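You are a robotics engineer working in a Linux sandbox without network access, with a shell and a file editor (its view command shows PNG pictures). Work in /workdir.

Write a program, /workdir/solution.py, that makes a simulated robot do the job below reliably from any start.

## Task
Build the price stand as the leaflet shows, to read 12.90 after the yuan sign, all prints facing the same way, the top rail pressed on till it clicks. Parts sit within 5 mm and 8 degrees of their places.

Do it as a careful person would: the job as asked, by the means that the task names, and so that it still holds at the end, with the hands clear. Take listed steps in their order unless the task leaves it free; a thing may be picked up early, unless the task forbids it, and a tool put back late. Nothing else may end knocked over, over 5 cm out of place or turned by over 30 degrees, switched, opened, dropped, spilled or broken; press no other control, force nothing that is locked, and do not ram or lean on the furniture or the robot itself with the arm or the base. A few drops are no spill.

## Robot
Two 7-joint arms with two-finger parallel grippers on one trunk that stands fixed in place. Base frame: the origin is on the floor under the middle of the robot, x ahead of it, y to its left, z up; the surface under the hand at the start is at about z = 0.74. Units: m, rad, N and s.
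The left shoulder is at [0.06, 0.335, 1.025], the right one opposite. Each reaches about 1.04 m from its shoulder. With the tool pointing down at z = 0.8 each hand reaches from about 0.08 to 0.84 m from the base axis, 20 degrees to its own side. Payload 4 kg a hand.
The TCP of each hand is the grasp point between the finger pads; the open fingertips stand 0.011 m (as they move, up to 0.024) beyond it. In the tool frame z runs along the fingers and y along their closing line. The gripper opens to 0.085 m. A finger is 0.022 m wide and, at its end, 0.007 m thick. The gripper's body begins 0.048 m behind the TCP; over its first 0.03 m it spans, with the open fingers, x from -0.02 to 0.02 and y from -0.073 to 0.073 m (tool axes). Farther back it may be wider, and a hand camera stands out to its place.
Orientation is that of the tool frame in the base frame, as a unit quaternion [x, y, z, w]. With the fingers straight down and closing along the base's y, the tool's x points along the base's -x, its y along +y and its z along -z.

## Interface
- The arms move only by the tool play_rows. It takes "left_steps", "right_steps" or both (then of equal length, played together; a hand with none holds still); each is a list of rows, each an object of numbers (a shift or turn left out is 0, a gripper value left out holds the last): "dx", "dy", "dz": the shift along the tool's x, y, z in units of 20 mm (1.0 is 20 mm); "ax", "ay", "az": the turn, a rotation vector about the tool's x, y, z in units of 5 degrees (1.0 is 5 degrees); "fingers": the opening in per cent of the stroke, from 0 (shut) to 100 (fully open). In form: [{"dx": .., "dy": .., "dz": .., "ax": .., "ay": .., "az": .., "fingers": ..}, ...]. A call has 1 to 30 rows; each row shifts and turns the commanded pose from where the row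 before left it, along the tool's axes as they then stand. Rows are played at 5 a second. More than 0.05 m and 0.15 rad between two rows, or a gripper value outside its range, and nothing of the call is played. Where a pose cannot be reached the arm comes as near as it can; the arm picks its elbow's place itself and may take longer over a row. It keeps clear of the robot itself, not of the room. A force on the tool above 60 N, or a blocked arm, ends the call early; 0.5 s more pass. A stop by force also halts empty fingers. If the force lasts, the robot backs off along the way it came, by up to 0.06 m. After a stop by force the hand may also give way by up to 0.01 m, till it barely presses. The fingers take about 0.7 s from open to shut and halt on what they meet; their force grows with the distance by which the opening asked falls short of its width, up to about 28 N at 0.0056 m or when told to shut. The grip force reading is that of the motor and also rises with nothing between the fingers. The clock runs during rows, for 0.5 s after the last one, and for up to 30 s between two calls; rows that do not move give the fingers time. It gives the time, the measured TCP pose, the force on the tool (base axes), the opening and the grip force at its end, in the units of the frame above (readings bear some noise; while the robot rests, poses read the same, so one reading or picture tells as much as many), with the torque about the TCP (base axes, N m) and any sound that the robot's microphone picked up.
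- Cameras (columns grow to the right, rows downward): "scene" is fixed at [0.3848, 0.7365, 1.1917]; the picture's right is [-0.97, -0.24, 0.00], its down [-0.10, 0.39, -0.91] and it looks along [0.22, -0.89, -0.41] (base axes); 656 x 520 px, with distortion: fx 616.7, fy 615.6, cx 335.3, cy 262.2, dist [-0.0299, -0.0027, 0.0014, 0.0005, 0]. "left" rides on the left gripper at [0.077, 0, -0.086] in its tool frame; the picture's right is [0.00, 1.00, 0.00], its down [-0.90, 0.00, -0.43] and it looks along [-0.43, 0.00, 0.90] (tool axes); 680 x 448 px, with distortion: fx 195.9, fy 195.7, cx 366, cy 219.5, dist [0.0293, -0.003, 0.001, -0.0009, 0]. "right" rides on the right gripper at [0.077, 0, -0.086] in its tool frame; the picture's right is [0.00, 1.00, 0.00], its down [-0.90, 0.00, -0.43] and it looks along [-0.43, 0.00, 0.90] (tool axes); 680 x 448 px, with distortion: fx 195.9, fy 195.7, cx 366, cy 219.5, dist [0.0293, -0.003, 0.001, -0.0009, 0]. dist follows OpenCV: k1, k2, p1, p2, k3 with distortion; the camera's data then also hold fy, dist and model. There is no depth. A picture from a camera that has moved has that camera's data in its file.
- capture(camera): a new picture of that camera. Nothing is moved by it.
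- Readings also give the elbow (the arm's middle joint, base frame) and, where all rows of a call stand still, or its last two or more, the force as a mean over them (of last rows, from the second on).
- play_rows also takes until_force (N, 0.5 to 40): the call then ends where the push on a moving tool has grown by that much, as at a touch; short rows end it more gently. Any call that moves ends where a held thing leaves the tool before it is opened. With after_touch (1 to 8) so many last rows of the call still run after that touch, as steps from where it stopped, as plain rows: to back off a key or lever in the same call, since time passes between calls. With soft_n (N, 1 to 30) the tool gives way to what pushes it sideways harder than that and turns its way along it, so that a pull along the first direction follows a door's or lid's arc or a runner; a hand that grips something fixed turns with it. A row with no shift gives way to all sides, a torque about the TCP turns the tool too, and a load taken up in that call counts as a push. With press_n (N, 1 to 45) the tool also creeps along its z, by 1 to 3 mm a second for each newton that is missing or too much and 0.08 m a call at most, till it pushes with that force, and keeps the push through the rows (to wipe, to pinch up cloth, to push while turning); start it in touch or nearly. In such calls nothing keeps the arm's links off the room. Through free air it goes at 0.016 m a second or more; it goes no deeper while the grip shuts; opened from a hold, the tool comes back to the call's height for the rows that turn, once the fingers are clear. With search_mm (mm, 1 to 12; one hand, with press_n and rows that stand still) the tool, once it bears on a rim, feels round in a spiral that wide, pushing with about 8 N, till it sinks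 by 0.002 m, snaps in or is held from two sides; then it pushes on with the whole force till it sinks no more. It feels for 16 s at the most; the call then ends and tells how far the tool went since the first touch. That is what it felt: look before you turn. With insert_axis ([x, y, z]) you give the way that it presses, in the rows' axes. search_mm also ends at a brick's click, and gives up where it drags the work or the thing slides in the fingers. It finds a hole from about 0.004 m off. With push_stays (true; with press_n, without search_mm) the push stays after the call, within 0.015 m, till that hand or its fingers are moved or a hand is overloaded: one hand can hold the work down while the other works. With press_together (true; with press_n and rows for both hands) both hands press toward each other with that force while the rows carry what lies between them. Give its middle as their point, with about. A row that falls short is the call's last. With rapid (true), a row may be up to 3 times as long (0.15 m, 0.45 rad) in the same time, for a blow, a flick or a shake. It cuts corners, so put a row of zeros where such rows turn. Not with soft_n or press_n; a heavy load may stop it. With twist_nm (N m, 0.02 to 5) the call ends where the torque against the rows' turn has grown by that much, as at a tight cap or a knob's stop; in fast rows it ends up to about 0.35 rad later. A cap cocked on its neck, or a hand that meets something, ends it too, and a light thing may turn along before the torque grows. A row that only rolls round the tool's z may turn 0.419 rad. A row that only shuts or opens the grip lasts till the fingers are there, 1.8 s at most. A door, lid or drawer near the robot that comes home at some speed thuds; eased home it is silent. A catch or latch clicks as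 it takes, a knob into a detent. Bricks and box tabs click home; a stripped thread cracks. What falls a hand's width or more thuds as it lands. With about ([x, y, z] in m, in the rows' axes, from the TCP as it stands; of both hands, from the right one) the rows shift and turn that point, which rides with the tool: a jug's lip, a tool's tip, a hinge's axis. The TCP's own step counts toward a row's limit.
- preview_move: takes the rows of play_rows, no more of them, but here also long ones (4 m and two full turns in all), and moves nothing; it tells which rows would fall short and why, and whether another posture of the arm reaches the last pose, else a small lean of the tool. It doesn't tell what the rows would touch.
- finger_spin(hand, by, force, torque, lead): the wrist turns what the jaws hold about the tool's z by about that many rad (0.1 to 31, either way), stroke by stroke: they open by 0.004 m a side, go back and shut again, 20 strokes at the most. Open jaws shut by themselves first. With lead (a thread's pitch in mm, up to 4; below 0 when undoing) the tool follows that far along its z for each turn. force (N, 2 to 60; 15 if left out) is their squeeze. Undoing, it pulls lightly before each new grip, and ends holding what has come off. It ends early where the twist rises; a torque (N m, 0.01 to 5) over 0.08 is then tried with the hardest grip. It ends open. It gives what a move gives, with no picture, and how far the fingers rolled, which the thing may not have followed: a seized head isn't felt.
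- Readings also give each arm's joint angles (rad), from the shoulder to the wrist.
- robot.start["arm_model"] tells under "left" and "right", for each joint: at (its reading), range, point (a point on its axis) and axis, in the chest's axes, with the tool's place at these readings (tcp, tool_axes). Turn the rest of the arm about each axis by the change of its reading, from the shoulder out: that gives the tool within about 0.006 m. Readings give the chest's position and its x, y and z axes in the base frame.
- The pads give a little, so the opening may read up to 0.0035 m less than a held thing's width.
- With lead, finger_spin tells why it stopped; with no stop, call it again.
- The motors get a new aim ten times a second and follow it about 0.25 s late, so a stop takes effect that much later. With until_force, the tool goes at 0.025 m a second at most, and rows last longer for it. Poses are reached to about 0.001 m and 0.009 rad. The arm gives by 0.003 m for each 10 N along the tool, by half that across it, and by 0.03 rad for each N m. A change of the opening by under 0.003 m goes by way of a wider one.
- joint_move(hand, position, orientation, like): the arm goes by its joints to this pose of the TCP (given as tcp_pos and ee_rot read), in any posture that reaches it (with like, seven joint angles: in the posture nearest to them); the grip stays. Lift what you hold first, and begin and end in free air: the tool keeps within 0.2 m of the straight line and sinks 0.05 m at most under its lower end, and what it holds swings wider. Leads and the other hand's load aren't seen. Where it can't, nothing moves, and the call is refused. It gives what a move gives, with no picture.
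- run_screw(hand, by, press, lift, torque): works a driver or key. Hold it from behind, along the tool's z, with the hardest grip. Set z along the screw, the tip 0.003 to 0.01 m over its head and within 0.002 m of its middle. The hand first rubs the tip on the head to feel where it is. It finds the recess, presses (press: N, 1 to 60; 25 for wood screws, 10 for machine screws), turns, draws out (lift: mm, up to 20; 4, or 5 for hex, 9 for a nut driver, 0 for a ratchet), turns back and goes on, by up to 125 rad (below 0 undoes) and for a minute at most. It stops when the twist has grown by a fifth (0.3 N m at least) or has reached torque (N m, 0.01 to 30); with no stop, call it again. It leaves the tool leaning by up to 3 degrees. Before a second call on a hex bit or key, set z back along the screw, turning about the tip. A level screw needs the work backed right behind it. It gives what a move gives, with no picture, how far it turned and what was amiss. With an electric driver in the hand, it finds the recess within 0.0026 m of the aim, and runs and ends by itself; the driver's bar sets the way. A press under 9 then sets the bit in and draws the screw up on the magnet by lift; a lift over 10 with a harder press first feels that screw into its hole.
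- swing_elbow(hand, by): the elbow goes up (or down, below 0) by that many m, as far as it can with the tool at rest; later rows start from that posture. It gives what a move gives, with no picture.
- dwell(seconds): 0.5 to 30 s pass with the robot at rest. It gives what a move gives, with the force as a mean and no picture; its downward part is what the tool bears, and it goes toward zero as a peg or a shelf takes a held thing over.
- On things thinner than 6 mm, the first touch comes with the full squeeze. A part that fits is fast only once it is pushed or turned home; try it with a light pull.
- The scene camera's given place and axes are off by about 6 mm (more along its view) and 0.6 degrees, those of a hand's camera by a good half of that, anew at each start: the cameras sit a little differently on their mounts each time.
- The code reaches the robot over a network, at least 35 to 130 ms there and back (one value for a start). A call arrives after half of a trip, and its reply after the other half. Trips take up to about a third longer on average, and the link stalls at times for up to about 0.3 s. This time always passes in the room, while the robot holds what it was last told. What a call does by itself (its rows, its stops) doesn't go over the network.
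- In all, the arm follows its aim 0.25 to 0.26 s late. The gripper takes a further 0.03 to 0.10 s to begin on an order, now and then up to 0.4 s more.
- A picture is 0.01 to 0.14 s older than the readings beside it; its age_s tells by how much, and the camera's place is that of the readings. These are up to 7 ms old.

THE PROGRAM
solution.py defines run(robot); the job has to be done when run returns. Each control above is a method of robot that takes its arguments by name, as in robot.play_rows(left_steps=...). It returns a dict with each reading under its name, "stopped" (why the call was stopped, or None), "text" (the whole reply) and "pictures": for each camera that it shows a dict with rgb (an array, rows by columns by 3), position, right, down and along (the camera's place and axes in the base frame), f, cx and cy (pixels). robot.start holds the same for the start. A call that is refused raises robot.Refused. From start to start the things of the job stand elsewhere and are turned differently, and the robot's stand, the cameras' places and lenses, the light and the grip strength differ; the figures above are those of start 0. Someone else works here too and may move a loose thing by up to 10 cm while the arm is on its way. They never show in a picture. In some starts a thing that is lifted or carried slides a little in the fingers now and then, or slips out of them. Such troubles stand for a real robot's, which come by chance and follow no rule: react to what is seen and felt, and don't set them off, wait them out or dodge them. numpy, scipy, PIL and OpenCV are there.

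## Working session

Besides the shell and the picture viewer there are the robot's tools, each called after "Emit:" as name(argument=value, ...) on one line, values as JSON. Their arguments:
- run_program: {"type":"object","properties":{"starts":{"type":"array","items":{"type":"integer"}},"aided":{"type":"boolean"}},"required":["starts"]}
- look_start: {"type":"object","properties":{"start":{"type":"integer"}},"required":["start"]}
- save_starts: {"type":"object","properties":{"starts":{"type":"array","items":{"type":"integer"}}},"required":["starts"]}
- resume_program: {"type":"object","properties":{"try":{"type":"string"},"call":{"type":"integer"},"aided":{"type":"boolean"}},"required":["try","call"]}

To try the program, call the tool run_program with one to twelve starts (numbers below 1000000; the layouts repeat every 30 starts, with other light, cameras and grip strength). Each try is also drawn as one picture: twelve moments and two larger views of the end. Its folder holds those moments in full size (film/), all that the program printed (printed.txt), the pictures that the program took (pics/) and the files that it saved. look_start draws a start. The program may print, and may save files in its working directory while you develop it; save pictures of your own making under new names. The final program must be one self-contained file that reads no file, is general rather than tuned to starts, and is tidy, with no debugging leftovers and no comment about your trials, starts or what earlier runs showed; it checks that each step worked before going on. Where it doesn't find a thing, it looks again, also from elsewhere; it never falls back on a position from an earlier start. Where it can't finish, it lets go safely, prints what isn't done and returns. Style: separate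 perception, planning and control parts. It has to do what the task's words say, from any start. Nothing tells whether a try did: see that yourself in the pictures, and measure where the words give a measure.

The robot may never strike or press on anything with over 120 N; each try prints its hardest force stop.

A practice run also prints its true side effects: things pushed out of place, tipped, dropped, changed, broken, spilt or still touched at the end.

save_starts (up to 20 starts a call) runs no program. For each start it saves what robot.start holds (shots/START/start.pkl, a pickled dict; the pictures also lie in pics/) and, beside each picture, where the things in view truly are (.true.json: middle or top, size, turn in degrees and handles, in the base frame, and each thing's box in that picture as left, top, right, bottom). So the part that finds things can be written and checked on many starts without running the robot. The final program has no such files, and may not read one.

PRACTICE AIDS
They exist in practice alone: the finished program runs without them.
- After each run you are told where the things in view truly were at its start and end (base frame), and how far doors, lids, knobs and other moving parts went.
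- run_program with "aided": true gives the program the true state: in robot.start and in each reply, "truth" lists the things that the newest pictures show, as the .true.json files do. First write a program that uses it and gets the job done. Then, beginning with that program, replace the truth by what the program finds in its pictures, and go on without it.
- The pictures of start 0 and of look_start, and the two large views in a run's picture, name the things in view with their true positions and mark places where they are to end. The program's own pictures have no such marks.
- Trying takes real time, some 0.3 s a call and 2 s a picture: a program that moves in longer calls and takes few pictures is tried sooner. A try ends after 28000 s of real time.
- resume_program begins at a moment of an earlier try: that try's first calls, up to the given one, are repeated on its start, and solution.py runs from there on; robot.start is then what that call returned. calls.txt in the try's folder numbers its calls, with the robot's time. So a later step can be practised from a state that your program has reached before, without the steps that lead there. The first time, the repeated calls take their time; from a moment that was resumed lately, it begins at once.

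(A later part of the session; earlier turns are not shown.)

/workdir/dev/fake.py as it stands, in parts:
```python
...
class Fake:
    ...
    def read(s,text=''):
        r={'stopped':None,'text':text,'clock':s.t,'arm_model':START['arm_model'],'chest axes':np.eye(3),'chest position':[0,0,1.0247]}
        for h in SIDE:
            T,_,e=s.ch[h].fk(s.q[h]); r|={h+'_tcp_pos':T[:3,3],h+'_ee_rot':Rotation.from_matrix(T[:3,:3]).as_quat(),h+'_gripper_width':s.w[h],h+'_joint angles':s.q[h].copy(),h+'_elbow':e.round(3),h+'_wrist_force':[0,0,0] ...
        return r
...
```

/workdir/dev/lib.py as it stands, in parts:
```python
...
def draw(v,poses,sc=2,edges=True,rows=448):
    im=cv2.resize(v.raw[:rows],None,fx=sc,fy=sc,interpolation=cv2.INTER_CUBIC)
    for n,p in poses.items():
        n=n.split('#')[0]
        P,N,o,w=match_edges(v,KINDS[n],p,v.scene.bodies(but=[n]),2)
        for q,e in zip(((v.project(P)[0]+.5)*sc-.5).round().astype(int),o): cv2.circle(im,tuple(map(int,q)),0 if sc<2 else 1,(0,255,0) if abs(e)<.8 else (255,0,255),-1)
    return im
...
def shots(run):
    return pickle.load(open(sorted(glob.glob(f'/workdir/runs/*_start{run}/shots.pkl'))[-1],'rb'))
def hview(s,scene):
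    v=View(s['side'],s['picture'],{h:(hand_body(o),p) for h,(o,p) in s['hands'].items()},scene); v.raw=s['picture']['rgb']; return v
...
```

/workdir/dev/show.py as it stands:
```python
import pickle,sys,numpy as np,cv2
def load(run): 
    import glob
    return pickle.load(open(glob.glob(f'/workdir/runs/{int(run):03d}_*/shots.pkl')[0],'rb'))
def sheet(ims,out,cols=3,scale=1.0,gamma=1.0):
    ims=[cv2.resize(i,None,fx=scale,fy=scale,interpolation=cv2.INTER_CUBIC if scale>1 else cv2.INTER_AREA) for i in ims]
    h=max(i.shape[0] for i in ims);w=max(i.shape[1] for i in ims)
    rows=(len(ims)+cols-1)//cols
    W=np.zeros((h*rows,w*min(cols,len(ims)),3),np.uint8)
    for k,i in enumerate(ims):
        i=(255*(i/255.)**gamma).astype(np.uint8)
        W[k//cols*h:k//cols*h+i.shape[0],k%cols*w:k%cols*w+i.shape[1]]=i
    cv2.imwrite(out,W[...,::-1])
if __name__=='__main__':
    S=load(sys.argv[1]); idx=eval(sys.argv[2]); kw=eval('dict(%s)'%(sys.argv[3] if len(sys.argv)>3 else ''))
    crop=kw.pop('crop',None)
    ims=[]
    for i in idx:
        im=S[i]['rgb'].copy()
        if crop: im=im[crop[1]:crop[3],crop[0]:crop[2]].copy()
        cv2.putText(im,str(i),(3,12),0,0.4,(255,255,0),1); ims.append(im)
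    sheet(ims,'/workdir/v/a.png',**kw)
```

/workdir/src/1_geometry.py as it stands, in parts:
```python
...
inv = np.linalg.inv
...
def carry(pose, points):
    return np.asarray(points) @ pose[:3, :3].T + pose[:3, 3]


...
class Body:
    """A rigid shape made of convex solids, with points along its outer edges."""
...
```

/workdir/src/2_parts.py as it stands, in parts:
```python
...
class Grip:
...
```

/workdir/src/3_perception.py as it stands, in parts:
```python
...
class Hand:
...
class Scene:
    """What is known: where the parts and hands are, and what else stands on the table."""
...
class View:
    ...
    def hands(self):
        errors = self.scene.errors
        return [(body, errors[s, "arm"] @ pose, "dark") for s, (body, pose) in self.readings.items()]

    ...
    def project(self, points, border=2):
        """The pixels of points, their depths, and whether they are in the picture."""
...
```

View /workdir/runs/019_start245/film.png

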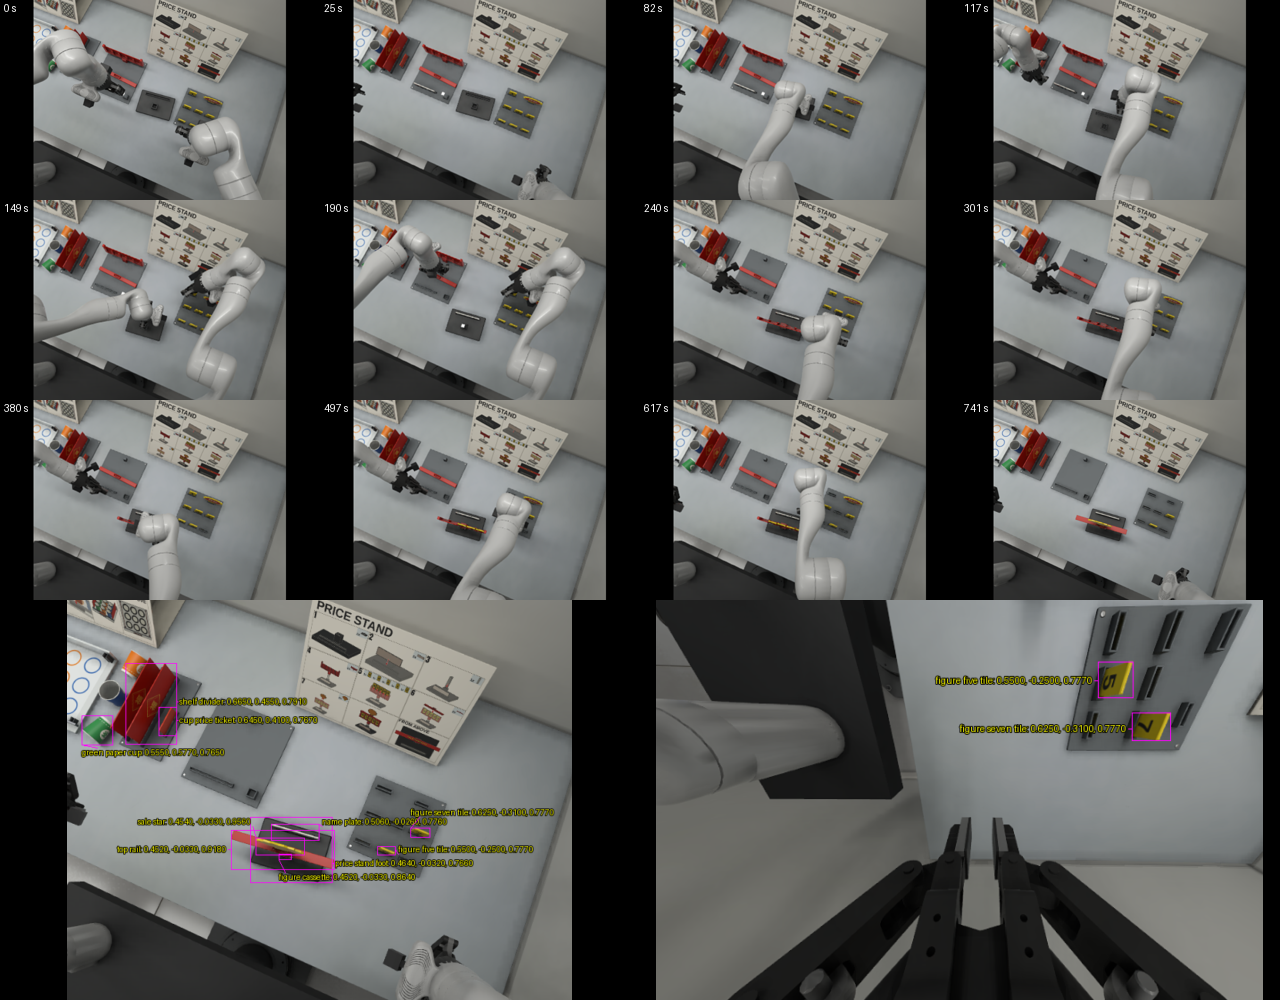

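```bash
cd /workdir && sed -n '/do_step  foot/,$p' runs/019_start241/log.txt | cut -c1-190 | grep -v "^.\{7\} *go " | head -110
```

```text
  42.7  do_step  foot
  42.7    take_hold  foot 
  81.7      confirm foot [10] sup 0.90 moved (-0.1 -1.2 0.2|-0.0 0.0 -0.0) ERR [ 0.1  0.4 -0.3] -0.0
  81.7      close_on left foot grasp(left w28 o48 (0.0 12.0 46.6|180.0 0.0 90.0))
  87.5        . play_ left {'until_force': 5} [627.1  20.5 785.1] 0.0482 [0.3, -0.7, -0.1]  []
  95.3    . play_ left {'until_force': 28} [490.   22.4 786.7] 0.0283 [12.3, 0.4, -1.0]  []
  97.5    . play_ left {'until_force': 28} [449.9  21.8 786.8] 0.0283 [11.9, 1.2, 0.9]  []
 100.2    study  foot (448.0 9.8 740.0|0.0 0.0 -10.6)
 108.2      way round foot [11, 12, 13] (447.8 11.3 740.1|0.1 -0.0 -10.5) lead 2.0 sup 0.77
 108.2  do_step  name plate
 108.2    study  name plate (555.0 292.0 746.0|0.3 0.0 -90.0)
 118.8      way round name plate [14, 15, 16] (555.3 291.6 746.6|0.2 -0.0 -90.1) lead 0.4 sup 0.81
 118.8    take_hold  name plate
 131.8      confirm name plate [17] sup 0.84 moved (-0.1 -0.5 -0.0|0.0 -0.0 0.1) ERR [-0.2  1.8  0.6] -0.0
 131.8      close_on left name plate grasp(left w4 o24 (0.0 0.0 39.3|180.0 0.0 0.0))
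 136.7        . play_ left {'until_force': 5} [554.8 291.8 785.2] 0.024 [0.4, -0.5, -0.1]  []
 139.1    load name plate [18] sup 0.79 slid (0.3 -0.1 0.9|0.2 -0.0 -0.1) ERR [-0.5  1.9  1.4] -0.3 off seat 
 139.1    insert  left
 143.8      confirm foot [19, 20] sup 0.75 moved (0.1 0.4 -0.2|-0.0 0.0 -0.0) ERR [-0.   1.6 -0.1] -0.5
 143.8      load name plate [19, 20] sup 0.86 slid (0.7 -0.1 0.2|0.2 -0.3 -0.1) ERR [0.8 1.  0.8] -0.4 off seat (0.6 -0.3 23.0|-0.1 -0.2 0.2)
 148.2      confirm foot [21, 22] sup 0.75 moved (-0.1 -0.4 -0.1|-0.0 0.0 -0.0) ERR [-0.2  1.3 -0.3] -0.5
 148.2      load name plate [21, 22] sup 0.88 slid (0.6 -0.2 0.6|0.5 -0.3 -0.3) ERR [0.2 1.8 1.5] -0.5 off seat (0.1 -0.1 10.8|0.3 -0.2 0.0)
 150.5      . play_ left {'until_force': 4} [440.3 -30.  799. ] 0.0038 [0.0, -1.3, 0.5]  []
 153.1      . play_ left {'press_n': 5.0} [440.7 -30.1 798.1] 0.0038 [-0.7, -0.6, 4.6]  []
 153.1      load name plate [23, 24] sup 0.85 slid (0.6 -0.2 0.5|0.2 0.1 -0.2) ERR [0.2 1.5 1. ] -0.7 off seat (1.1 -0.4 1.3|-0.2 0.1 -0.2)
 156.2      check_seat name plate [25, 26] sup 0.82 off seat (1.0 -0.3 1.2|0.1 0.2 0.1) home ERR [0.1 1.4 0.9] -0.4
 156.2  do_step  pole
 156.2    take_hold  pole
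 159.9      confirm pole [27] sup 0.50 moved (0.2 0.7 -0.0|-0.1 0.0 0.1) ERR [-0.5  1.1  0.5] -88.7
 159.9      close_on left pole grasp(left w16 o36 (0.0 0.0 74.1|180.0 0.0 180.0))
 166.9        . play_ left {'until_force': 5} [555.  170.5 820.3] 0.0362 [-0.1, -0.4, 0.8]  []
 169.5    load pole [28] sup 0.59 slid (-1.0 0.1 2.3|-0.1 1.8 -0.1) ERR [-1.   1.1  2.2] -89.9 off seat 
 169.5    insert  left
 175.1      confirm foot [29, 30] sup 0.81 moved (0.3 0.8 -0.2|-0.0 0.0 0.0) ERR [ 0.3  2.  -0.5] -0.5
 175.1      load pole [29, 30] sup 0.75 slid (-0.4 0.1 0.8|-0.1 0.8 -0.1) ERR [-0.1  2.   1. ] -90.2 off seat (-1.2 0.2 48.0|-0.1 -0.8 0.3)
 177.8      confirm foot [31, 32] sup 0.81 moved (-0.0 -0.1 0.0|-0.0 0.0 -0.0) ERR [ 0.2  1.9 -0.4] -0.5
 177.8      load pole [31, 32] sup 0.75 slid (-0.1 -0.1 0.7|-0.0 0.8 -0.1) ERR [0.2 2.2 0.3] -89.7 off seat (0.5 0.4 37.2|0.1 0.1 -0.1)
 179.9      . play_ left {'until_force': 4} [450.4  22.6 859.4] 0.0159 [-0.1, 0.9, -0.8]  []
 184.1      . play_ left {'press_n': 10.0} [450.3  23.2 831.8] 0.0159 [-0.7, 0.4, 10.0]  []
 184.1      load pole [33, 34] sup 0.48 slid (0.1 0.0 0.6|-0.0 0.7 -0.0) ERR [0.5 2.4 0.8] -89.8 off seat (0.6 -0.0 0.7|-0.1 0.2 -0.2)
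 187.6      check_seat pole [35, 36] sup 0.61 off seat (0.2 0.0 0.1|0.0 0.7 -0.2) home ERR [-0.5  2.4  0.1] -89.7
 187.6  do_step  cassette
 187.6    take_hold  cassette
 196.1      confirm cassette [37] sup 0.80 moved (0.4 -0.1 0.0|-0.3 -0.0 -0.2) ERR [0.1 1.5 0.4] -0.1
 196.1      close_on left cassette grasp(left w4 o24 (0.0 5.2 70.3|180.0 0.0 180.0))
 202.2        . play_ left {'until_force': 5} [745.6 261.2 816.4] 0.0238 [0.1, -0.8, 0.0]  []
 204.7    load cassette [38] sup 0.71 slid (0.4 0.2 1.0|-0.2 -0.2 -0.2) ERR [-0.2  1.3  0.9] -0.4 off seat 
 204.7    insert  left
 213.3      confirm foot [39, 40] sup 0.81 moved (0.1 0.0 -0.0|-0.0 0.0 -0.0) ERR [ 0.4  1.9 -0.5] -0.6
 213.3      confirm pole [39, 40] sup 0.58 moved (0.1 0.0 0.2|-0.1 0.1 -0.0) ERR [-0.4  2.5  0.3] -89.8
 213.3      load cassette [39, 40] sup 0.72 slid (-0.0 0.5 1.0|-0.2 -0.2 0.0) ERR [-0.2  1.4  0.5] 0.3 off seat (-0.1 -0.2 42.7|0.1 -0.4 0.1)
 215.2      confirm foot [41, 42] sup 0.81 moved (0.0 -0.1 0.1|-0.0 0.0 0.0) ERR [ 0.4  1.8 -0.4] -0.5
 215.2      confirm pole [41, 42] sup 0.70 moved (0.0 -0.1 -0.0|-0.0 -0.0 -0.1) ERR [-0.4  2.4  0.4] -89.8
 215.2      load cassette [41, 42] sup 0.72 slid (-0.0 0.3 0.9|-0.2 -0.2 -0.1) ERR [0.3 1.5 0.6] 0.3 off seat (-0.2 0.0 31.7|-0.3 0.1 0.2)
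 217.7      . play_ left {'until_force': 4} [446.8  26.7 907.1] 0.0037 [0.5, -0.2, 0.5]  []
 221.4      . play_ left {'press_n': 10.0} [447.1  26.3 884.3] 0.0037 [-1.7, 0.0, 8.6]  []
 221.4      load cassette [43, 44] sup 0.74 slid (0.2 0.5 1.0|-0.2 -0.3 0.1) ERR [0.3 1.7 1.1] 0.4 off seat (-0.4 -0.7 1.2|0.1 0.1 0.2)
 225.4      check_seat cassette [45, 46] sup 0.76 off seat (-0.7 -0.0 1.1|0.1 -0.9 0.2) home ERR [-0.5  1.7  1. ] 0.4
 225.4  do_step  tile yuan
 225.4    take_hold  tile yuan
 236.2      confirm tile yuan [47] sup 0.39 moved (0.9 -0.2 0.0|0.0 0.0 -0.2) ERR [0.1 0.6 0.1] -0.3
 236.2      close_on right tile yuan grasp(right w5 o25 (0.0 0.0 69.3|180.0 0.0 0.0))
 242.0        . play_ right {'until_force': 5} [ 551.3 -258.7  815.1] 0.0248 [-0.1, -0.8, 0.2]  []
 244.4    load tile yuan [48] sup 0.55 slid (-0.0 -0.3 6.6|0.2 0.1 -0.5) ERR [ 0.3 -0.7  6.2] -0.6 off seat 
 244.4    insert  right
 251.4      confirm foot [49, 50] sup 0.78 moved (0.1 -1.2 0.0|0.0 -0.0 0.1) ERR [ 0.3  0.6 -0.3] -0.4
 251.4      confirm cassette [49, 50] sup 0.69 moved (0.1 -0.1 -0.0|0.1 0.1 0.1) ERR [-0.4  0.7  1. ] 0.6
 251.4      load tile yuan [49, 50] sup 0.56 slid (-1.7 -0.1 -0.1|0.0 -0.7 -0.3) ERR [-0.5  0.4 -1.2] -0.1 off seat (-0.5 2.7 49.9|0.0 -0.8 0.3)
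 255.9      confirm foot [51, 52] sup 0.78 moved (-0.0 0.1 0.1|0.0 -0.0 -0.0) ERR [ 0.2  0.7 -0.3] -0.5
 255.9      confirm cassette [51, 52] sup 0.68 moved (0.1 0.1 0.1|0.2 0.1 0.2) ERR [0.7 0.9 1.2] -0.2
 255.9      load tile yuan [51, 52] sup 0.40 slid (-27.6 0.2 7.0|-0.6 29.9 -0.3) ERR [-1.8 -9.7  2.9] -0.3 off seat (-25.8 0.5 52.0|-0.7 30.4 -0.3)
 262.1      confirm foot [53, 54] sup 0.77 moved (-0.0 -0.3 0.5|0.0 0.0 0.0) ERR [0.2 0.4 0.2] -0.4
 262.1      confirm cassette [53, 54] sup 0.68 moved (-0.1 0.1 -0.5|-0.0 0.0 -0.2) ERR [0.5 0.6 1.2] -0.4
 262.1      load tile yuan [53, 54] sup 0.52 slid (6.8 0.2 9.1|0.3 0.7 0.5) ERR [ 1.   5.3 12.7] 1.1 off seat (29.0 -0.5 64.4|0.6 -29.1 0.6)
 268.3      confirm foot [55, 56] sup 0.76 moved (0.1 0.3 -0.2|0.0 0.0 -0.0) ERR [ 0.3  0.7 -0.1] -0.5
 268.3      confirm cassette [55, 56] sup 0.59 moved (-0.1 -0.1 -0.1|0.1 -0.1 0.1) ERR [ 0.9  4.7 -0.1] -0.3
 268.3      load tile yuan [55, 56] sup 0.31 slid (6.8 0.2 9.1|0.3 0.7 0.5) ERR [1.6 8.8 8.7] 0.4 off seat (-0.3 0.4 45.9|-0.1 0.4 -0.4)
 270.7      . play_ right {'until_force': 4} [435.5 -65.  948.3] 0.0047 [0.4, 6.9, 1.1]  []
 275.3      . play_ right {'press_n': 5.0} [436.7 -59.6 928.8] 0.0047 [0.5, 3.8, 0.8]  []
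 275.3      load tile yuan [57, 58] sup 0.25 slid (6.8 0.2 9.1|0.3 0.7 0.5) ERR [2.1 8.8 9.4] 1.0 off seat (2.8 -0.6 16.7|-0.2 2.4 0.3)
 278.1      check_seat tile yuan [59, 60] sup 0.46 off seat (-0.2 0.3 1.2|-2.3 -0.1 0.4) home ERR [-0.8  0.9  2.9] 0.1
 278.1  do_step  tile 1
 278.1    take_hold  tile 1
 284.3      confirm tile 1 [61] sup 0.65 moved (-0.1 -0.4 0.0|0.0 -0.0 0.0) ERR [ 0.2  1.5 -0.5] 0.3
 284.3      close_on right tile 1 grasp(right w5 o25 (0.0 0.0 69.3|180.0 0.0 0.0))
 289.1        . play_ right {'until_force': 5} [ 699.8 -138.2  814.7] 0.0247 [-0.6, -0.3, 0.2]  []
 291.7    load tile 1 [62] sup 0.68 slid (-1.8 -0.0 -2.0|0.1 -0.8 -0.1) ERR [-0.7  3.2 -2.5] -0.0 off seat 
 291.7    insert  right
 299.2      confirm foot [63, 64] sup 0.73 moved (-0.2 -0.1 -0.0|0.0 -0.0 0.0) ERR [ 0.1  0.7 -0.1] -0.5
 299.2      confirm cassette [63, 64] sup 0.69 moved (-0.0 -0.1 0.2|-0.2 -0.2 -0.1) ERR [0.6 0.4 0.1] -0.4
 299.2      load tile 1 [63, 64] sup 0.51 slid (-27.9 0.5 5.0|-0.3 30.3 -0.2) ERR [ -2.1 -11.3   0.6] 0.2 off seat (-26.1 -0.2 65.2|0.1 31.2 0.5)
 303.8      confirm foot [65, 66] sup 0.77 moved (-0.1 -1.1 0.2|0.0 -0.0 -0.1) ERR [-0.2 -0.4  0.2] -0.5
 303.8      confirm cassette [65, 66] sup 0.71 moved (1.0 0.0 0.0|-0.0 0.2 0.1) ERR [0.4 0.4 0.4] -0.3
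 303.8      load tile 1 [65, 66] sup 0.45 slid (8.0 -0.0 8.6|0.3 0.8 0.7) ERR [ 1.2  4.5 11.6] 1.4 off seat (29.3 -0.9 65.3|0.0 -29.6 0.8)
 307.2      confirm foot [67, 68] sup 0.75 moved (0.3 1.0 -0.1|0.0 -0.0 0.0) ERR [0.2 0.5 0.1] -0.5
 307.2      confirm cassette [67, 68] sup 0.64 moved (-0.2 -0.1 0.2|0.1 -0.0 0.1) ERR [1.1 4.1 0.5] -0.3
 307.2      load tile 1 [67, 68] sup 0.50 slid (-15.3 0.3 11.5|0.5 30.8 1.0) ERR [-0.4  1.4  6.6] 1.0 off seat (-23.9 1.4 48.3|0.3 29.9 -0.0)
 311.6      confirm foot [69, 70] sup 0.75 moved (-0.1 -0.1 0.2|0.0 -0.0 0.1) ERR [0.1 0.4 0.3] -0.4
 311.6      confirm cassette [69, 70] sup 0.72 moved (-0.3 0.4 -0.1|-0.1 -0.2 -0.2) ERR [0.4 1.7 0.5] -0.4
 311.6      load tile 1 [69, 70] sup 0.38 slid (-16.0 0.4 14.2|1.6 39.5 2.3) ERR [-0.1  1.3  8.3] 1.8 off seat (-1.1 -0.7 47.3|0.4 8.7 1.1)
 315.2      . play_ right {'until_force': 4} [439.4 -39.8 946.4] 0.005 [0.5, -0.1, 0.8]  []
 317.0      . play_ right {'press_n': 5} [439.1 -39.9 945.7] 0.005 [0.0, -1.3, 4.7]  []
 333.7      . play_ right {'press_n': 5.0, 'search_mm': 4} [440.8 -38.7 945.4] 0.005 [-1.5, -4.2, 5.0]  ['the right tool went since the first touch: [0.0016, 0.0014, 0.0]']
 338.3      . play_ right {'press_n': 5.0} [440.6 -40.5 944.8] 0.005 [-1.5, -2.0, 4.2]  []
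 338.3      load tile 1 [71, 72] sup 0.47 slid (2.0 0.8 9.1|1.6 21.1 2.4) ERR [ 1.1  7.6 13.3] 2.1 off seat (16.9 -1.1 47.5|-0.1 -18.5 1.6)
 340.2      SETBACK the tile 1 didn't go in
 341.7    insert  right
 345.1      confirm foot [73, 74] sup 0.81 moved (-0.2 -0.3 0.0|0.0 -0.0 0.0) ERR [-0.1  0.1  0.3] -0.4
 345.1      confirm cassette [73, 74] sup 0.72 moved (0.1 -0.2 -0.6|0.0 0.3 -0.0) ERR [0.4 0.6 1. ] -0.4
 345.1      load tile 1 [73, 74] sup 0.63 slid (-14.1 0.4 13.1|2.3 38.4 3.2) ERR [0.9 4.1 7.3] 2.0 off seat (-15.4 1.8 55.7|0.5 16.9 0.3)
```

```bash
cd /workdir && cat >> dev/lib.py <<'E'
def restore(S,k):
    s=S[k]; sc=Scene(); sc.poses=dict(s['poses']); sc.errors=dict(s['errors']); sc.seated=list(s['seated'])
    sc.fixtures={n:(_fb(c),p) for n,(c,p) in s['fixtures'].items()}
    for h,(load,g,pose) in s['grips'].items():
        sc.hands[h]=Hand(h,None,None,pose,s['hands'][h][0],load,g and Grip(g[0],g[1],0),g and Grip(g[2],g[1],0))
    return sc
_FB={}
def _fb(c):
    if c.tobytes() not in _FB: _FB[c.tobytes()]=Body(c,.03)
    return _FB[c.tobytes()]
def crop(v,poses,point,half=60,sc=3):
    im=draw(v,poses,sc); u,w=((v.project(np.array(point)[None])[0][0]+.5)*sc).astype(int); h=half*sc
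    return cv2.copyMakeBorder(im,h,h,h,h,0)[max(w,0):w+2*h,max(u,0):u+2*h].copy()
E
cat > /tmp/d3.py <<'E'
exec(open('/workdir/dev/lib.py').read())
S=shots(241); ims=[]
for k,n in ((47,'tile yuan'),(48,'tile yuan'),(49,'tile yuan'),(50,'tile yuan'),(61,'tile 1'),(62,'tile 1'),(63,'tile 1'),(64,'tile 1')):
    sc=restore(S,k); v=hview(S[k],sc); h=sc.hands['right']
    p=h.pose@inv(h.first_grip.pose) if h.load else sc.poses[n]
    ims.append(crop(v,{n:p},carry(p,(0,0,.035)),55))
sheet(ims,'/workdir/v/a.png',4)
E
python3 /tmp/d3.py && echo ok
```

```text
ok
```

View /workdir/v/a.png

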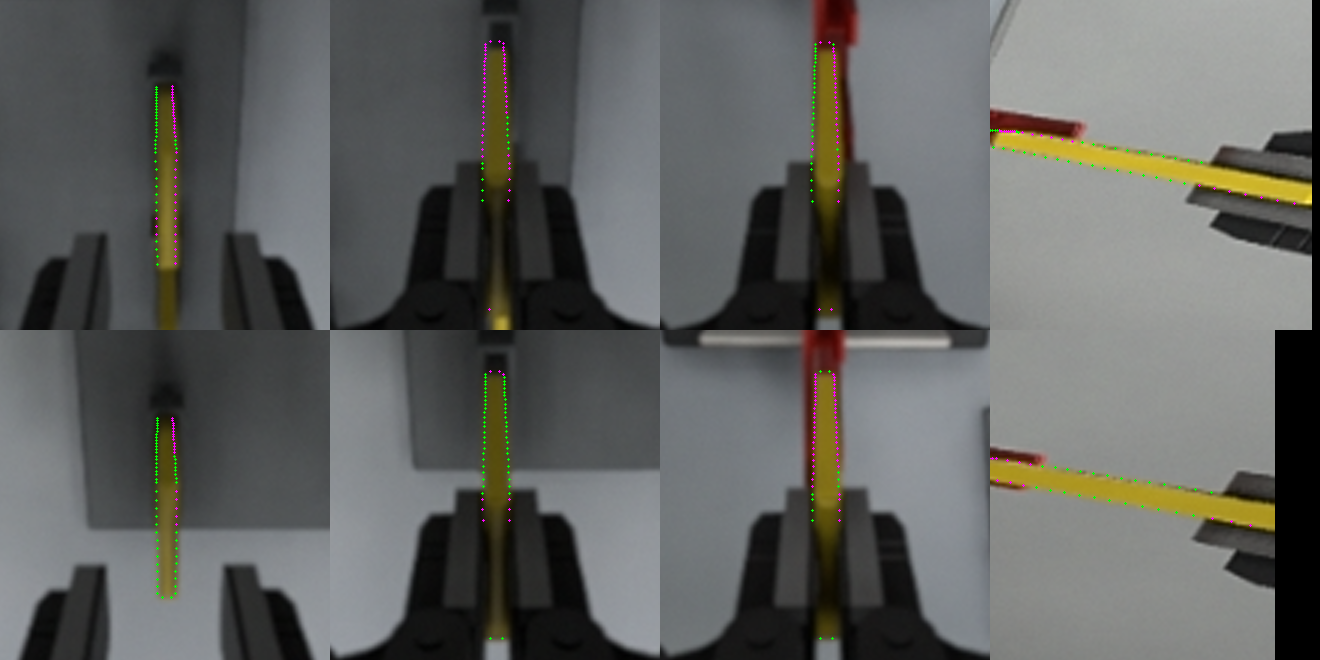

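```bash
cd /workdir && sed -n '/do_step  tile yuan/,$p' runs/019_start245/log.txt | grep -v "^.\{7\} *go \|confirm foot\|confirm cassette\|close_on\|'until_force': 5" | cut -c1-170 | sed 's/  */ /g' | head -120
```

```text
 221.2 do_step tile yuan
 221.2 take_hold tile yuan
 227.1 . swing left {} [524.1 201.1 875.3] 0.0003 [1.0, 0.3, -0.1] [0.3178, 0.4348, 1.3369] []
 229.4 confirm tile yuan [51] sup 0.34 moved (0.7 -0.7 0.0|0.0 0.0 -0.2) 
 229.4 SETBACK the tile yuan isn't where it was
 231.1 find_again tile yuan
 243.3 study tile yuan (546.6 -311.0 746.0|1.1 -0.4 89.3)
 255.5 way round tile yuan [55, 56, 57] (548.7 -310.4 746.0|0.5 0.2 -90.0) lead 1.4 sup 0.68
 255.5 take_hold tile yuan
 259.1 confirm tile yuan [58] sup 0.28 moved (0.9 -1.0 0.0|0.0 0.0 0.4) 
 259.1 SETBACK the tile yuan isn't where it was
 260.8 find_again tile yuan
 272.9 study tile yuan (549.3 -310.6 745.9|1.4 0.5 -89.6)
 285.8 way round tile yuan [62, 63, 64] (549.2 -310.6 746.3|0.7 0.1 -90.0) lead 1.4 sup 0.81
 285.8 take_hold tile yuan
 290.0 confirm tile yuan [65] sup 0.34 moved (0.8 -0.8 0.0|0.0 0.0 0.2) 
 290.0 SETBACK the tile yuan isn't where it was
 291.7 find_again tile yuan
 303.2 study tile yuan (549.5 -310.3 746.0|1.6 0.8 -90.1)
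 316.2 way round tile yuan [69, 70, 71] (549.3 -311.2 745.5|1.0 -0.9 -90.4) lead 1.2 sup 0.74
 316.2 take_hold tile yuan
 326.7 confirm tile yuan [72] sup 0.51 moved (-1.1 -0.3 0.0|0.0 -0.0 -0.0) ERR [-1.5 0.4 -0.5] -0.4
 332.1 load tile yuan [73] sup 0.57 slid (1.3 -0.2 6.1|0.3 0.3 -0.4) ERR [-1.9 -1.3 5.6] -0.7 off seat 
 332.1 insert right
 339.8 load tile yuan [74, 75] sup 0.57 slid (1.6 -0.4 4.2|0.3 0.8 -1.0) ERR [-1.7 0.1 2.9] -0.9 off seat (0.4 -0.5 55.7|-0.2 0.8 -0.6)
 341.6 load tile yuan [76, 77] sup 0.52 slid (-0.6 0.2 -11.2|-0.6 0.3 -0.0) ERR [ -1.9 -2. -12.4] -0.5 off seat (-2.3 0.9 29.3|-0.7 -0.7 0.9)
 343.7 load tile yuan [78, 79] sup 0.68 slid (1.9 -0.2 4.0|0.3 0.7 -0.9) ERR [-1.6 0.1 4. ] -1.2 off seat (1.6 -1.6 60.6|0.9 0.5 -0.9)
 346.3 load tile yuan [80, 81] sup 0.61 slid (1.7 -0.5 2.3|0.4 1.9 -1.3) ERR [-0.6 0.6 1.4] -0.7 off seat (-0.5 -0.5 43.0|-0.2 1.1 -0.4)
 350.5 . play_ right {'until_force': 4} [ 459.8 -116.7 957.2] 0.0048 [-0.6, 0.1, 0.5] []
 355.1 . play_ right {'press_n': 5.0} [ 460. -116.8 917.9] 0.0048 [-0.1, -2.8, 3.3] []
 355.1 load tile yuan [82, 83] sup 0.36 slid (-4.8 -0.6 4.2|0.2 9.9 -1.2) ERR [-1. -0.8 3.1] -1.3 off seat (-6.7 -1.0 -1.1|-0.6 8.0 0.0)
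 357.0 SETBACK the tile yuan didn't go in
 358.5 insert right
 361.9 load tile yuan [84, 85] sup 0.54 slid (1.9 -0.7 3.5|0.2 1.8 -1.4) ERR [-1.6 0.9 3. ] -1.4 off seat (7.1 0.4 57.5|0.2 -7.9 -0.6)
 366.9 load tile yuan [86, 87] sup 0.50 slid (-0.6 0.3 -18.7|-0.8 0.2 -0.0) ERR [ -2.2 -1.5 -18.9] 0.3 off seat (-1.9 1.0 23.3|-0.9 -1.4 1.6)
 370.1 load tile yuan [88, 89] sup 0.52 slid (1.3 -0.1 3.8|0.2 0.6 -0.7) ERR [-1.3 -0.5 3.5] -1.1 off seat (1.4 -0.8 67.2|1.5 -0.3 -0.7)
 372.5 load tile yuan [90, 91] sup 0.49 slid (1.2 -0.4 1.6|0.5 1.2 -0.8) ERR [-1. 0.3 0.9] -0.8 off seat (-0.5 -0.2 42.4|0.2 0.6 -0.4)
 375.7 . play_ right {'until_force': 4} [ 458.7 -115.1 958.7] 0.0048 [0.6, -0.2, 0.4] []
 380.2 . play_ right {'press_n': 5.0} [ 459.3 -115.9 918.6] 0.0048 [-1.0, -1.1, 3.7] []
 380.2 load tile yuan [92, 93] sup 0.32 slid (1.2 -0.4 1.6|0.5 1.2 -0.8) ERR [-0.9 0. 0.7] -0.8 off seat (-0.5 -0.2 -2.9|-0.1 -0.1 -0.4)
 383.1 check_seat tile yuan [94, 95] sup 0.52 off seat (-1.1 -1.3 -1.7|-0.1 -0.4 0.8) home ERR [-0.8 -0.6 1.9] 0.5
 383.1 do_step tile 1
 383.1 take_hold tile 1
 390.5 confirm tile 1 [96] sup 0.57 moved (-0.3 -1.0 0.0|0.0 -0.0 -0.0) ERR [-1.9 -0.6 -0.7] 1.3
 398.8 load tile 1 [97] sup 0.57 slid (-1.2 -0.3 -0.8|0.3 -0.7 -0.4) ERR [-2.5 1.3 -2.1] -0.5 off seat 
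 398.8 insert right
 407.0 load tile 1 [98, 99] sup 0.65 slid (0.6 -0.2 4.3|0.2 0.4 -0.9) ERR [-1.2 0.7 3.2] -0.8 off seat (2.9 -0.5 62.9|-0.4 1.8 -0.4)
 408.7 load tile 1 [100, 101] sup 0.58 slid (0.7 -0.3 2.7|0.4 1.0 -1.3) ERR [-0.8 0.4 2. ] -1.7 off seat (-0.3 0.1 42.6|0.3 0.9 -0.2)
 410.6 load tile 1 [102, 103] sup 0.65 slid (0.5 -0.4 4.7|0.3 1.0 -1.4) ERR [-0.8 0.5 4.3] -1.7 off seat (-0.6 -0.2 46.9|-0.4 -0.0 -0.2)
 413.3 . play_ right {'until_force': 4} [454.8 -75.5 954.4] 0.0048 [-0.6, -1.3, -1.6] []
 417.9 . play_ right {'press_n': 5.0} [455.2 -75.6 918.3] 0.0048 [-0.7, -0.8, 6.4] []
 417.9 load tile 1 [104, 105] sup 0.39 slid (-21.4 -0.4 14.8|-0.5 31.4 -1.7) ERR [-0.4 -6.1 9.1] -2.1 off seat (-22.5 -1.2 10.1|-0.9 30.3 -0.7)
 419.7 SETBACK the tile 1 didn't go in
 421.3 insert right
 424.8 load tile 1 [106, 107] sup 0.66 slid (1.2 -0.0 4.8|0.1 0.5 -0.3) ERR [-2.1 -0.8 4.2] -0.3 off seat (25.5 0.6 60.3|-0.2 -30.3 1.1)
 427.0 load tile 1 [108, 109] sup 0.52 slid (0.7 -0.2 2.3|0.3 0.6 -0.7) ERR [-1. 0. 1.9] -0.7 off seat (-1.1 -0.2 42.9|0.0 0.1 -0.2)
 428.9 load tile 1 [110, 111] sup 0.54 slid (-0.9 0.2 -17.1|-0.6 -0.1 -0.1) ERR [ -2.7 -1.4 -17.4] -0.1 off seat (-1.3 1.1 25.5|-0.4 -0.6 0.4)
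 433.0 load tile 1 [112, 113] sup 0.56 slid (1.2 -0.2 4.6|0.4 0.3 -0.8) ERR [-1.7 0.7 3.5] -1.3 off seat (2.0 -0.6 66.4|1.1 0.4 -1.0)
 440.8 . play_ right {'until_force': 4} [455. -77.6 954.8] 0.0048 [-0.6, 0.4, 0.8] []
 445.4 . play_ right {'press_n': 5.0} [454.9 -77.1 918.1] 0.0048 [-0.6, 1.0, 3.9] []
 445.4 load tile 1 [114, 115] sup 0.33 slid (1.2 -0.2 4.6|0.4 0.3 -0.8) ERR [-1.6 1. 3.4] -1.3 off seat (-0.7 -0.3 0.3|-0.2 -0.2 0.1)
 448.8 check_seat tile 1 [116, 117] sup 0.56 off seat (-0.0 -0.3 -1.0|1.2 -0.0 0.1) home ERR [-0.9 0.8 2.1] -0.2
 448.8 do_step tile 2
 448.8 take_hold tile 2
 457.0 . swing right {} [ 623.7 -251.8 854.9] 0.0246 [0.1, 0.5, -0.3] [0.3489, -0.2228, 1.3091] []
 457.0 confirm tile 2 [118] sup 0.41 moved (0.6 -1.2 0.0|-0.0 0.0 -0.1) ERR [-2.6 -1.8 -0.1] 0.0
 463.5 load tile 2 [119] sup 0.54 slid (0.5 -0.3 6.1|0.4 0.1 -0.5) ERR [-2.6 -2.6 6.3] -0.1 off seat 
 463.5 insert right
 471.2 load tile 2 [120, 121] sup 0.57 slid (-1.2 -0.0 3.4|0.0 -0.2 -0.4) ERR [-1.8 -0.2 2.6] -0.1 off seat (-0.4 1.1 54.1|-0.3 -0.4 0.3)
 474.1 load tile 2 [122, 123] sup 0.56 slid (-1.1 -0.1 4.0|0.3 0.3 -0.5) ERR [-1.7 -0.5 3.9] -0.2 off seat (0.2 0.4 46.0|0.5 0.4 0.3)
 476.8 . play_ right {'until_force': 4} [450.1 -35.1 956. ] 0.0047 [-0.5, -0.1, 0.2] []
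 481.4 . play_ right {'press_n': 5.0} [450.7 -34.9 920.3] 0.0047 [-0.4, -0.2, 5.2] []
 481.4 load tile 2 [124, 125] sup 0.44 slid (-0.5 -0.0 2.5|0.0 -0.4 -0.0) ERR [-1.9 -0. 2.2] -0.2 off seat (0.1 -0.9 -0.7|-0.5 -0.4 0.2)
 484.8 check_seat tile 2 [126, 127] sup 0.61 off seat (0.0 -0.3 -0.8|1.4 0.2 0.1) home ERR [-1.4 0.2 2. ] -0.3
 484.8 do_step tile 9
 484.8 take_hold tile 9
 491.6 confirm tile 9 [128] sup 0.64 moved (0.9 -0.5 0.0|0.0 0.0 -0.3) ERR [-3. -1.4 0.5] -0.1
 497.0 load tile 9 [129] sup 0.46 slid (0.3 -0.1 0.5|0.2 0.1 -0.2) ERR [-2. -1.7 1.2] -0.3 off seat 
 497.0 insert right
 504.7 load tile 9 [130, 131] sup 0.62 slid (0.1 0.1 2.8|-0.0 -0.3 -0.5) ERR [-1.6 -0.1 2.7] -0.7 off seat (-0.3 0.4 59.0|-0.4 -0.7 -0.3)
 509.3 load tile 9 [132, 133] sup 0.57 slid (-0.6 -0.1 0.7|-0.1 0.4 -0.6) ERR [-1.8 -0.7 1.2] -0.3 off seat (-1.2 -0.1 42.5|0.1 0.9 0.2)
 512.1 load tile 9 [134, 135] sup 0.57 slid (-0.3 0.0 2.7|-0.1 0.4 -0.4) ERR [-1.8 -0.1 3.7] -0.1 off seat (-0.1 1.0 46.9|0.1 -0.0 0.3)
 514.0 load tile 9 [136, 137] sup 0.59 slid (-0.5 0.1 -11.7|-0.2 0.0 -0.4) ERR [ -2. -0.6 -12.1] -0.0 off seat (0.1 0.3 30.1|0.1 -0.4 0.4)
 517.7 . play_ right {'until_force': 4} [446.1 3.6 972.6] 0.0049 [0.4, -0.6, 0.7] []
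 522.3 . play_ right {'press_n': 5.0} [446.6 3.3 930.4] 0.0049 [0.3, 0.6, -0.5] []
 522.3 load tile 9 [138, 139] sup 0.49 slid (-0.1 -0.0 1.4|0.0 -0.1 -0.0) ERR [-1.5 -0.7 1.5] -0.2 off seat (-0.7 -0.2 7.7|0.1 -0.1 0.2)
 525.4 check_seat tile 9 [140, 141] sup 0.74 off seat (-0.5 0.2 -1.8|-1.1 -0.3 -0.1) home ERR [-1.7 -1.6 1. ] -0.5
 525.4 do_step tile 0
 525.4 take_hold tile 0
 532.3 confirm tile 0 [142] sup 0.58 moved (0.1 -1.3 0.0|0.0 -0.0 -0.3) ERR [-2.6 -1. -0.3] 0.5
 540.2 find_again tile 0
 541.2 . play_ right {} [ 622.5 -190.7 845.4] 0.0 [0.8, 0.0, 0.9] ['stopped in row 1 (right hand): the held thing left the tool; the commanded pose is now the meas
 546.7 NO WAY left [546. -69. 911. 8. -13. 30.]
 558.3 study tile 0 (623.9 -189.7 746.3|-1.2 -0.8 90.3)
 558.3 NO WAY right [ 724. -189. 828. -0. -0. -60.]
 579.4 way round tile 0 [146, 147, 148] (623.3 -189.3 808.7|-179.4 0.7 90.4) lead 0.1 sup 0.66
 579.4 take_hold tile 0
 579.4 SETBACK there is no free grip on the tile 0
 583.4 find_again tile 0
 596.9 study tile 0 (622.6 -189.9 747.3|-0.6 0.0 -90.0)
 612.7 way round tile 0 [152, 153, 154] (622.8 -190.5 745.7|0.3 -0.0 -90.2) lead 0.0 sup 0.78
 612.7 study tile 0 (622.8 -190.5 745.7|0.3 -0.0 -90.2)
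 626.1 way round tile 0 [155, 156, 157] (620.2 -189.4 746.7|-3.1 0.2 -91.8) lead 0.4 sup 0.61
 626.1 take_hold tile 0
 641.9 confirm tile 0 [158] sup 0.59 moved (0.7 -1.1 0.0|0.1 -0.0 1.6) ERR [-4.3 -1.2 0.7] -0.1
 648.4 load tile 0 [159] sup 0.55 slid (0.0 -0.2 -0.5|0.5 0.4 -0.3) ERR [-2.4 -0.9 0. ] -0.2 off seat 
 648.4 insert right
 657.0 load tile 0 [160, 161] sup 0.64 slid (0.9 0.1 2.9|-0.1 -0.2 -0.5) ERR [-2.2 0.3 3.5] -0.8 off seat (-0.1 -0.1 60.9|-0.5 -0.9 -0.5)
 660.6 load tile 0 [162, 163] sup 0.52 slid (1.1 0.0 2.1|-0.1 -0.4 -0.3) ERR [-2.3 -0.7 2.6] -0.1 off seat (0.1 0.4 44.1|-0.0 -0.0 0.3)
 663.2 . play_ right {'until_force': 4} [441.2 45.5 958.5] 0.0049 [-0.1, 0.0, 0.2] []
 667.9 . play_ right {'press_n': 5.0} [441.5 46.6 919.7] 0.0049 [-0.7, 2.2, 4.1] []
 667.9 load tile 0 [164, 165] sup 0.24 slid (1.1 0.0 2.1|-0.1 -0.4 -0.3) ERR [-1.8 -0.1 2.4] -0.1 off seat (1.2 -0.5 -2.1|-0.2 -0.0 0.3)
 670.9 check_seat tile 0 [166, 167] sup 0.64 off seat (-0.0 0.1 -2.1|-0.7 0.0 0.1) home ERR [-1.6 -1.4 1.4] -0.3
 670.9 do_step top rail
 670.9 take_hold top rail
 678.4 confirm top rail [168] sup 0.79 moved (-0.1 -0.1 0.8|-0.0 0.0 -0.0) ERR [-1.6 -0.9 1.2] 179.7
 683.8 load top rail [169] sup 0.90 slid (0.2 -0.3 -2.0|0.1 1.1 0.0) ERR [-1.6 -0.2 -1. ] 179.9 off seat 
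 683.8 insert left
 687.9 load top rail [170, 171] sup 0.81 slid (0.6 -0.1 0.4|0.6 -0.2 -0.0) ERR [-1.9 0.8 2.2] -179.6 off seat (0.3 -0.6 24.3|1.0 -1.6 -0.6)
 690.7 load top rail [172, 173] sup 0.65 slid (0.8 -0.1 0.6|0.3 -0.1 -0.0) ERR [-1.4 0.3 1.4] 179.9 off seat (0.4 -0.8 11.0|-0.3 -0.3 -0.1)
```

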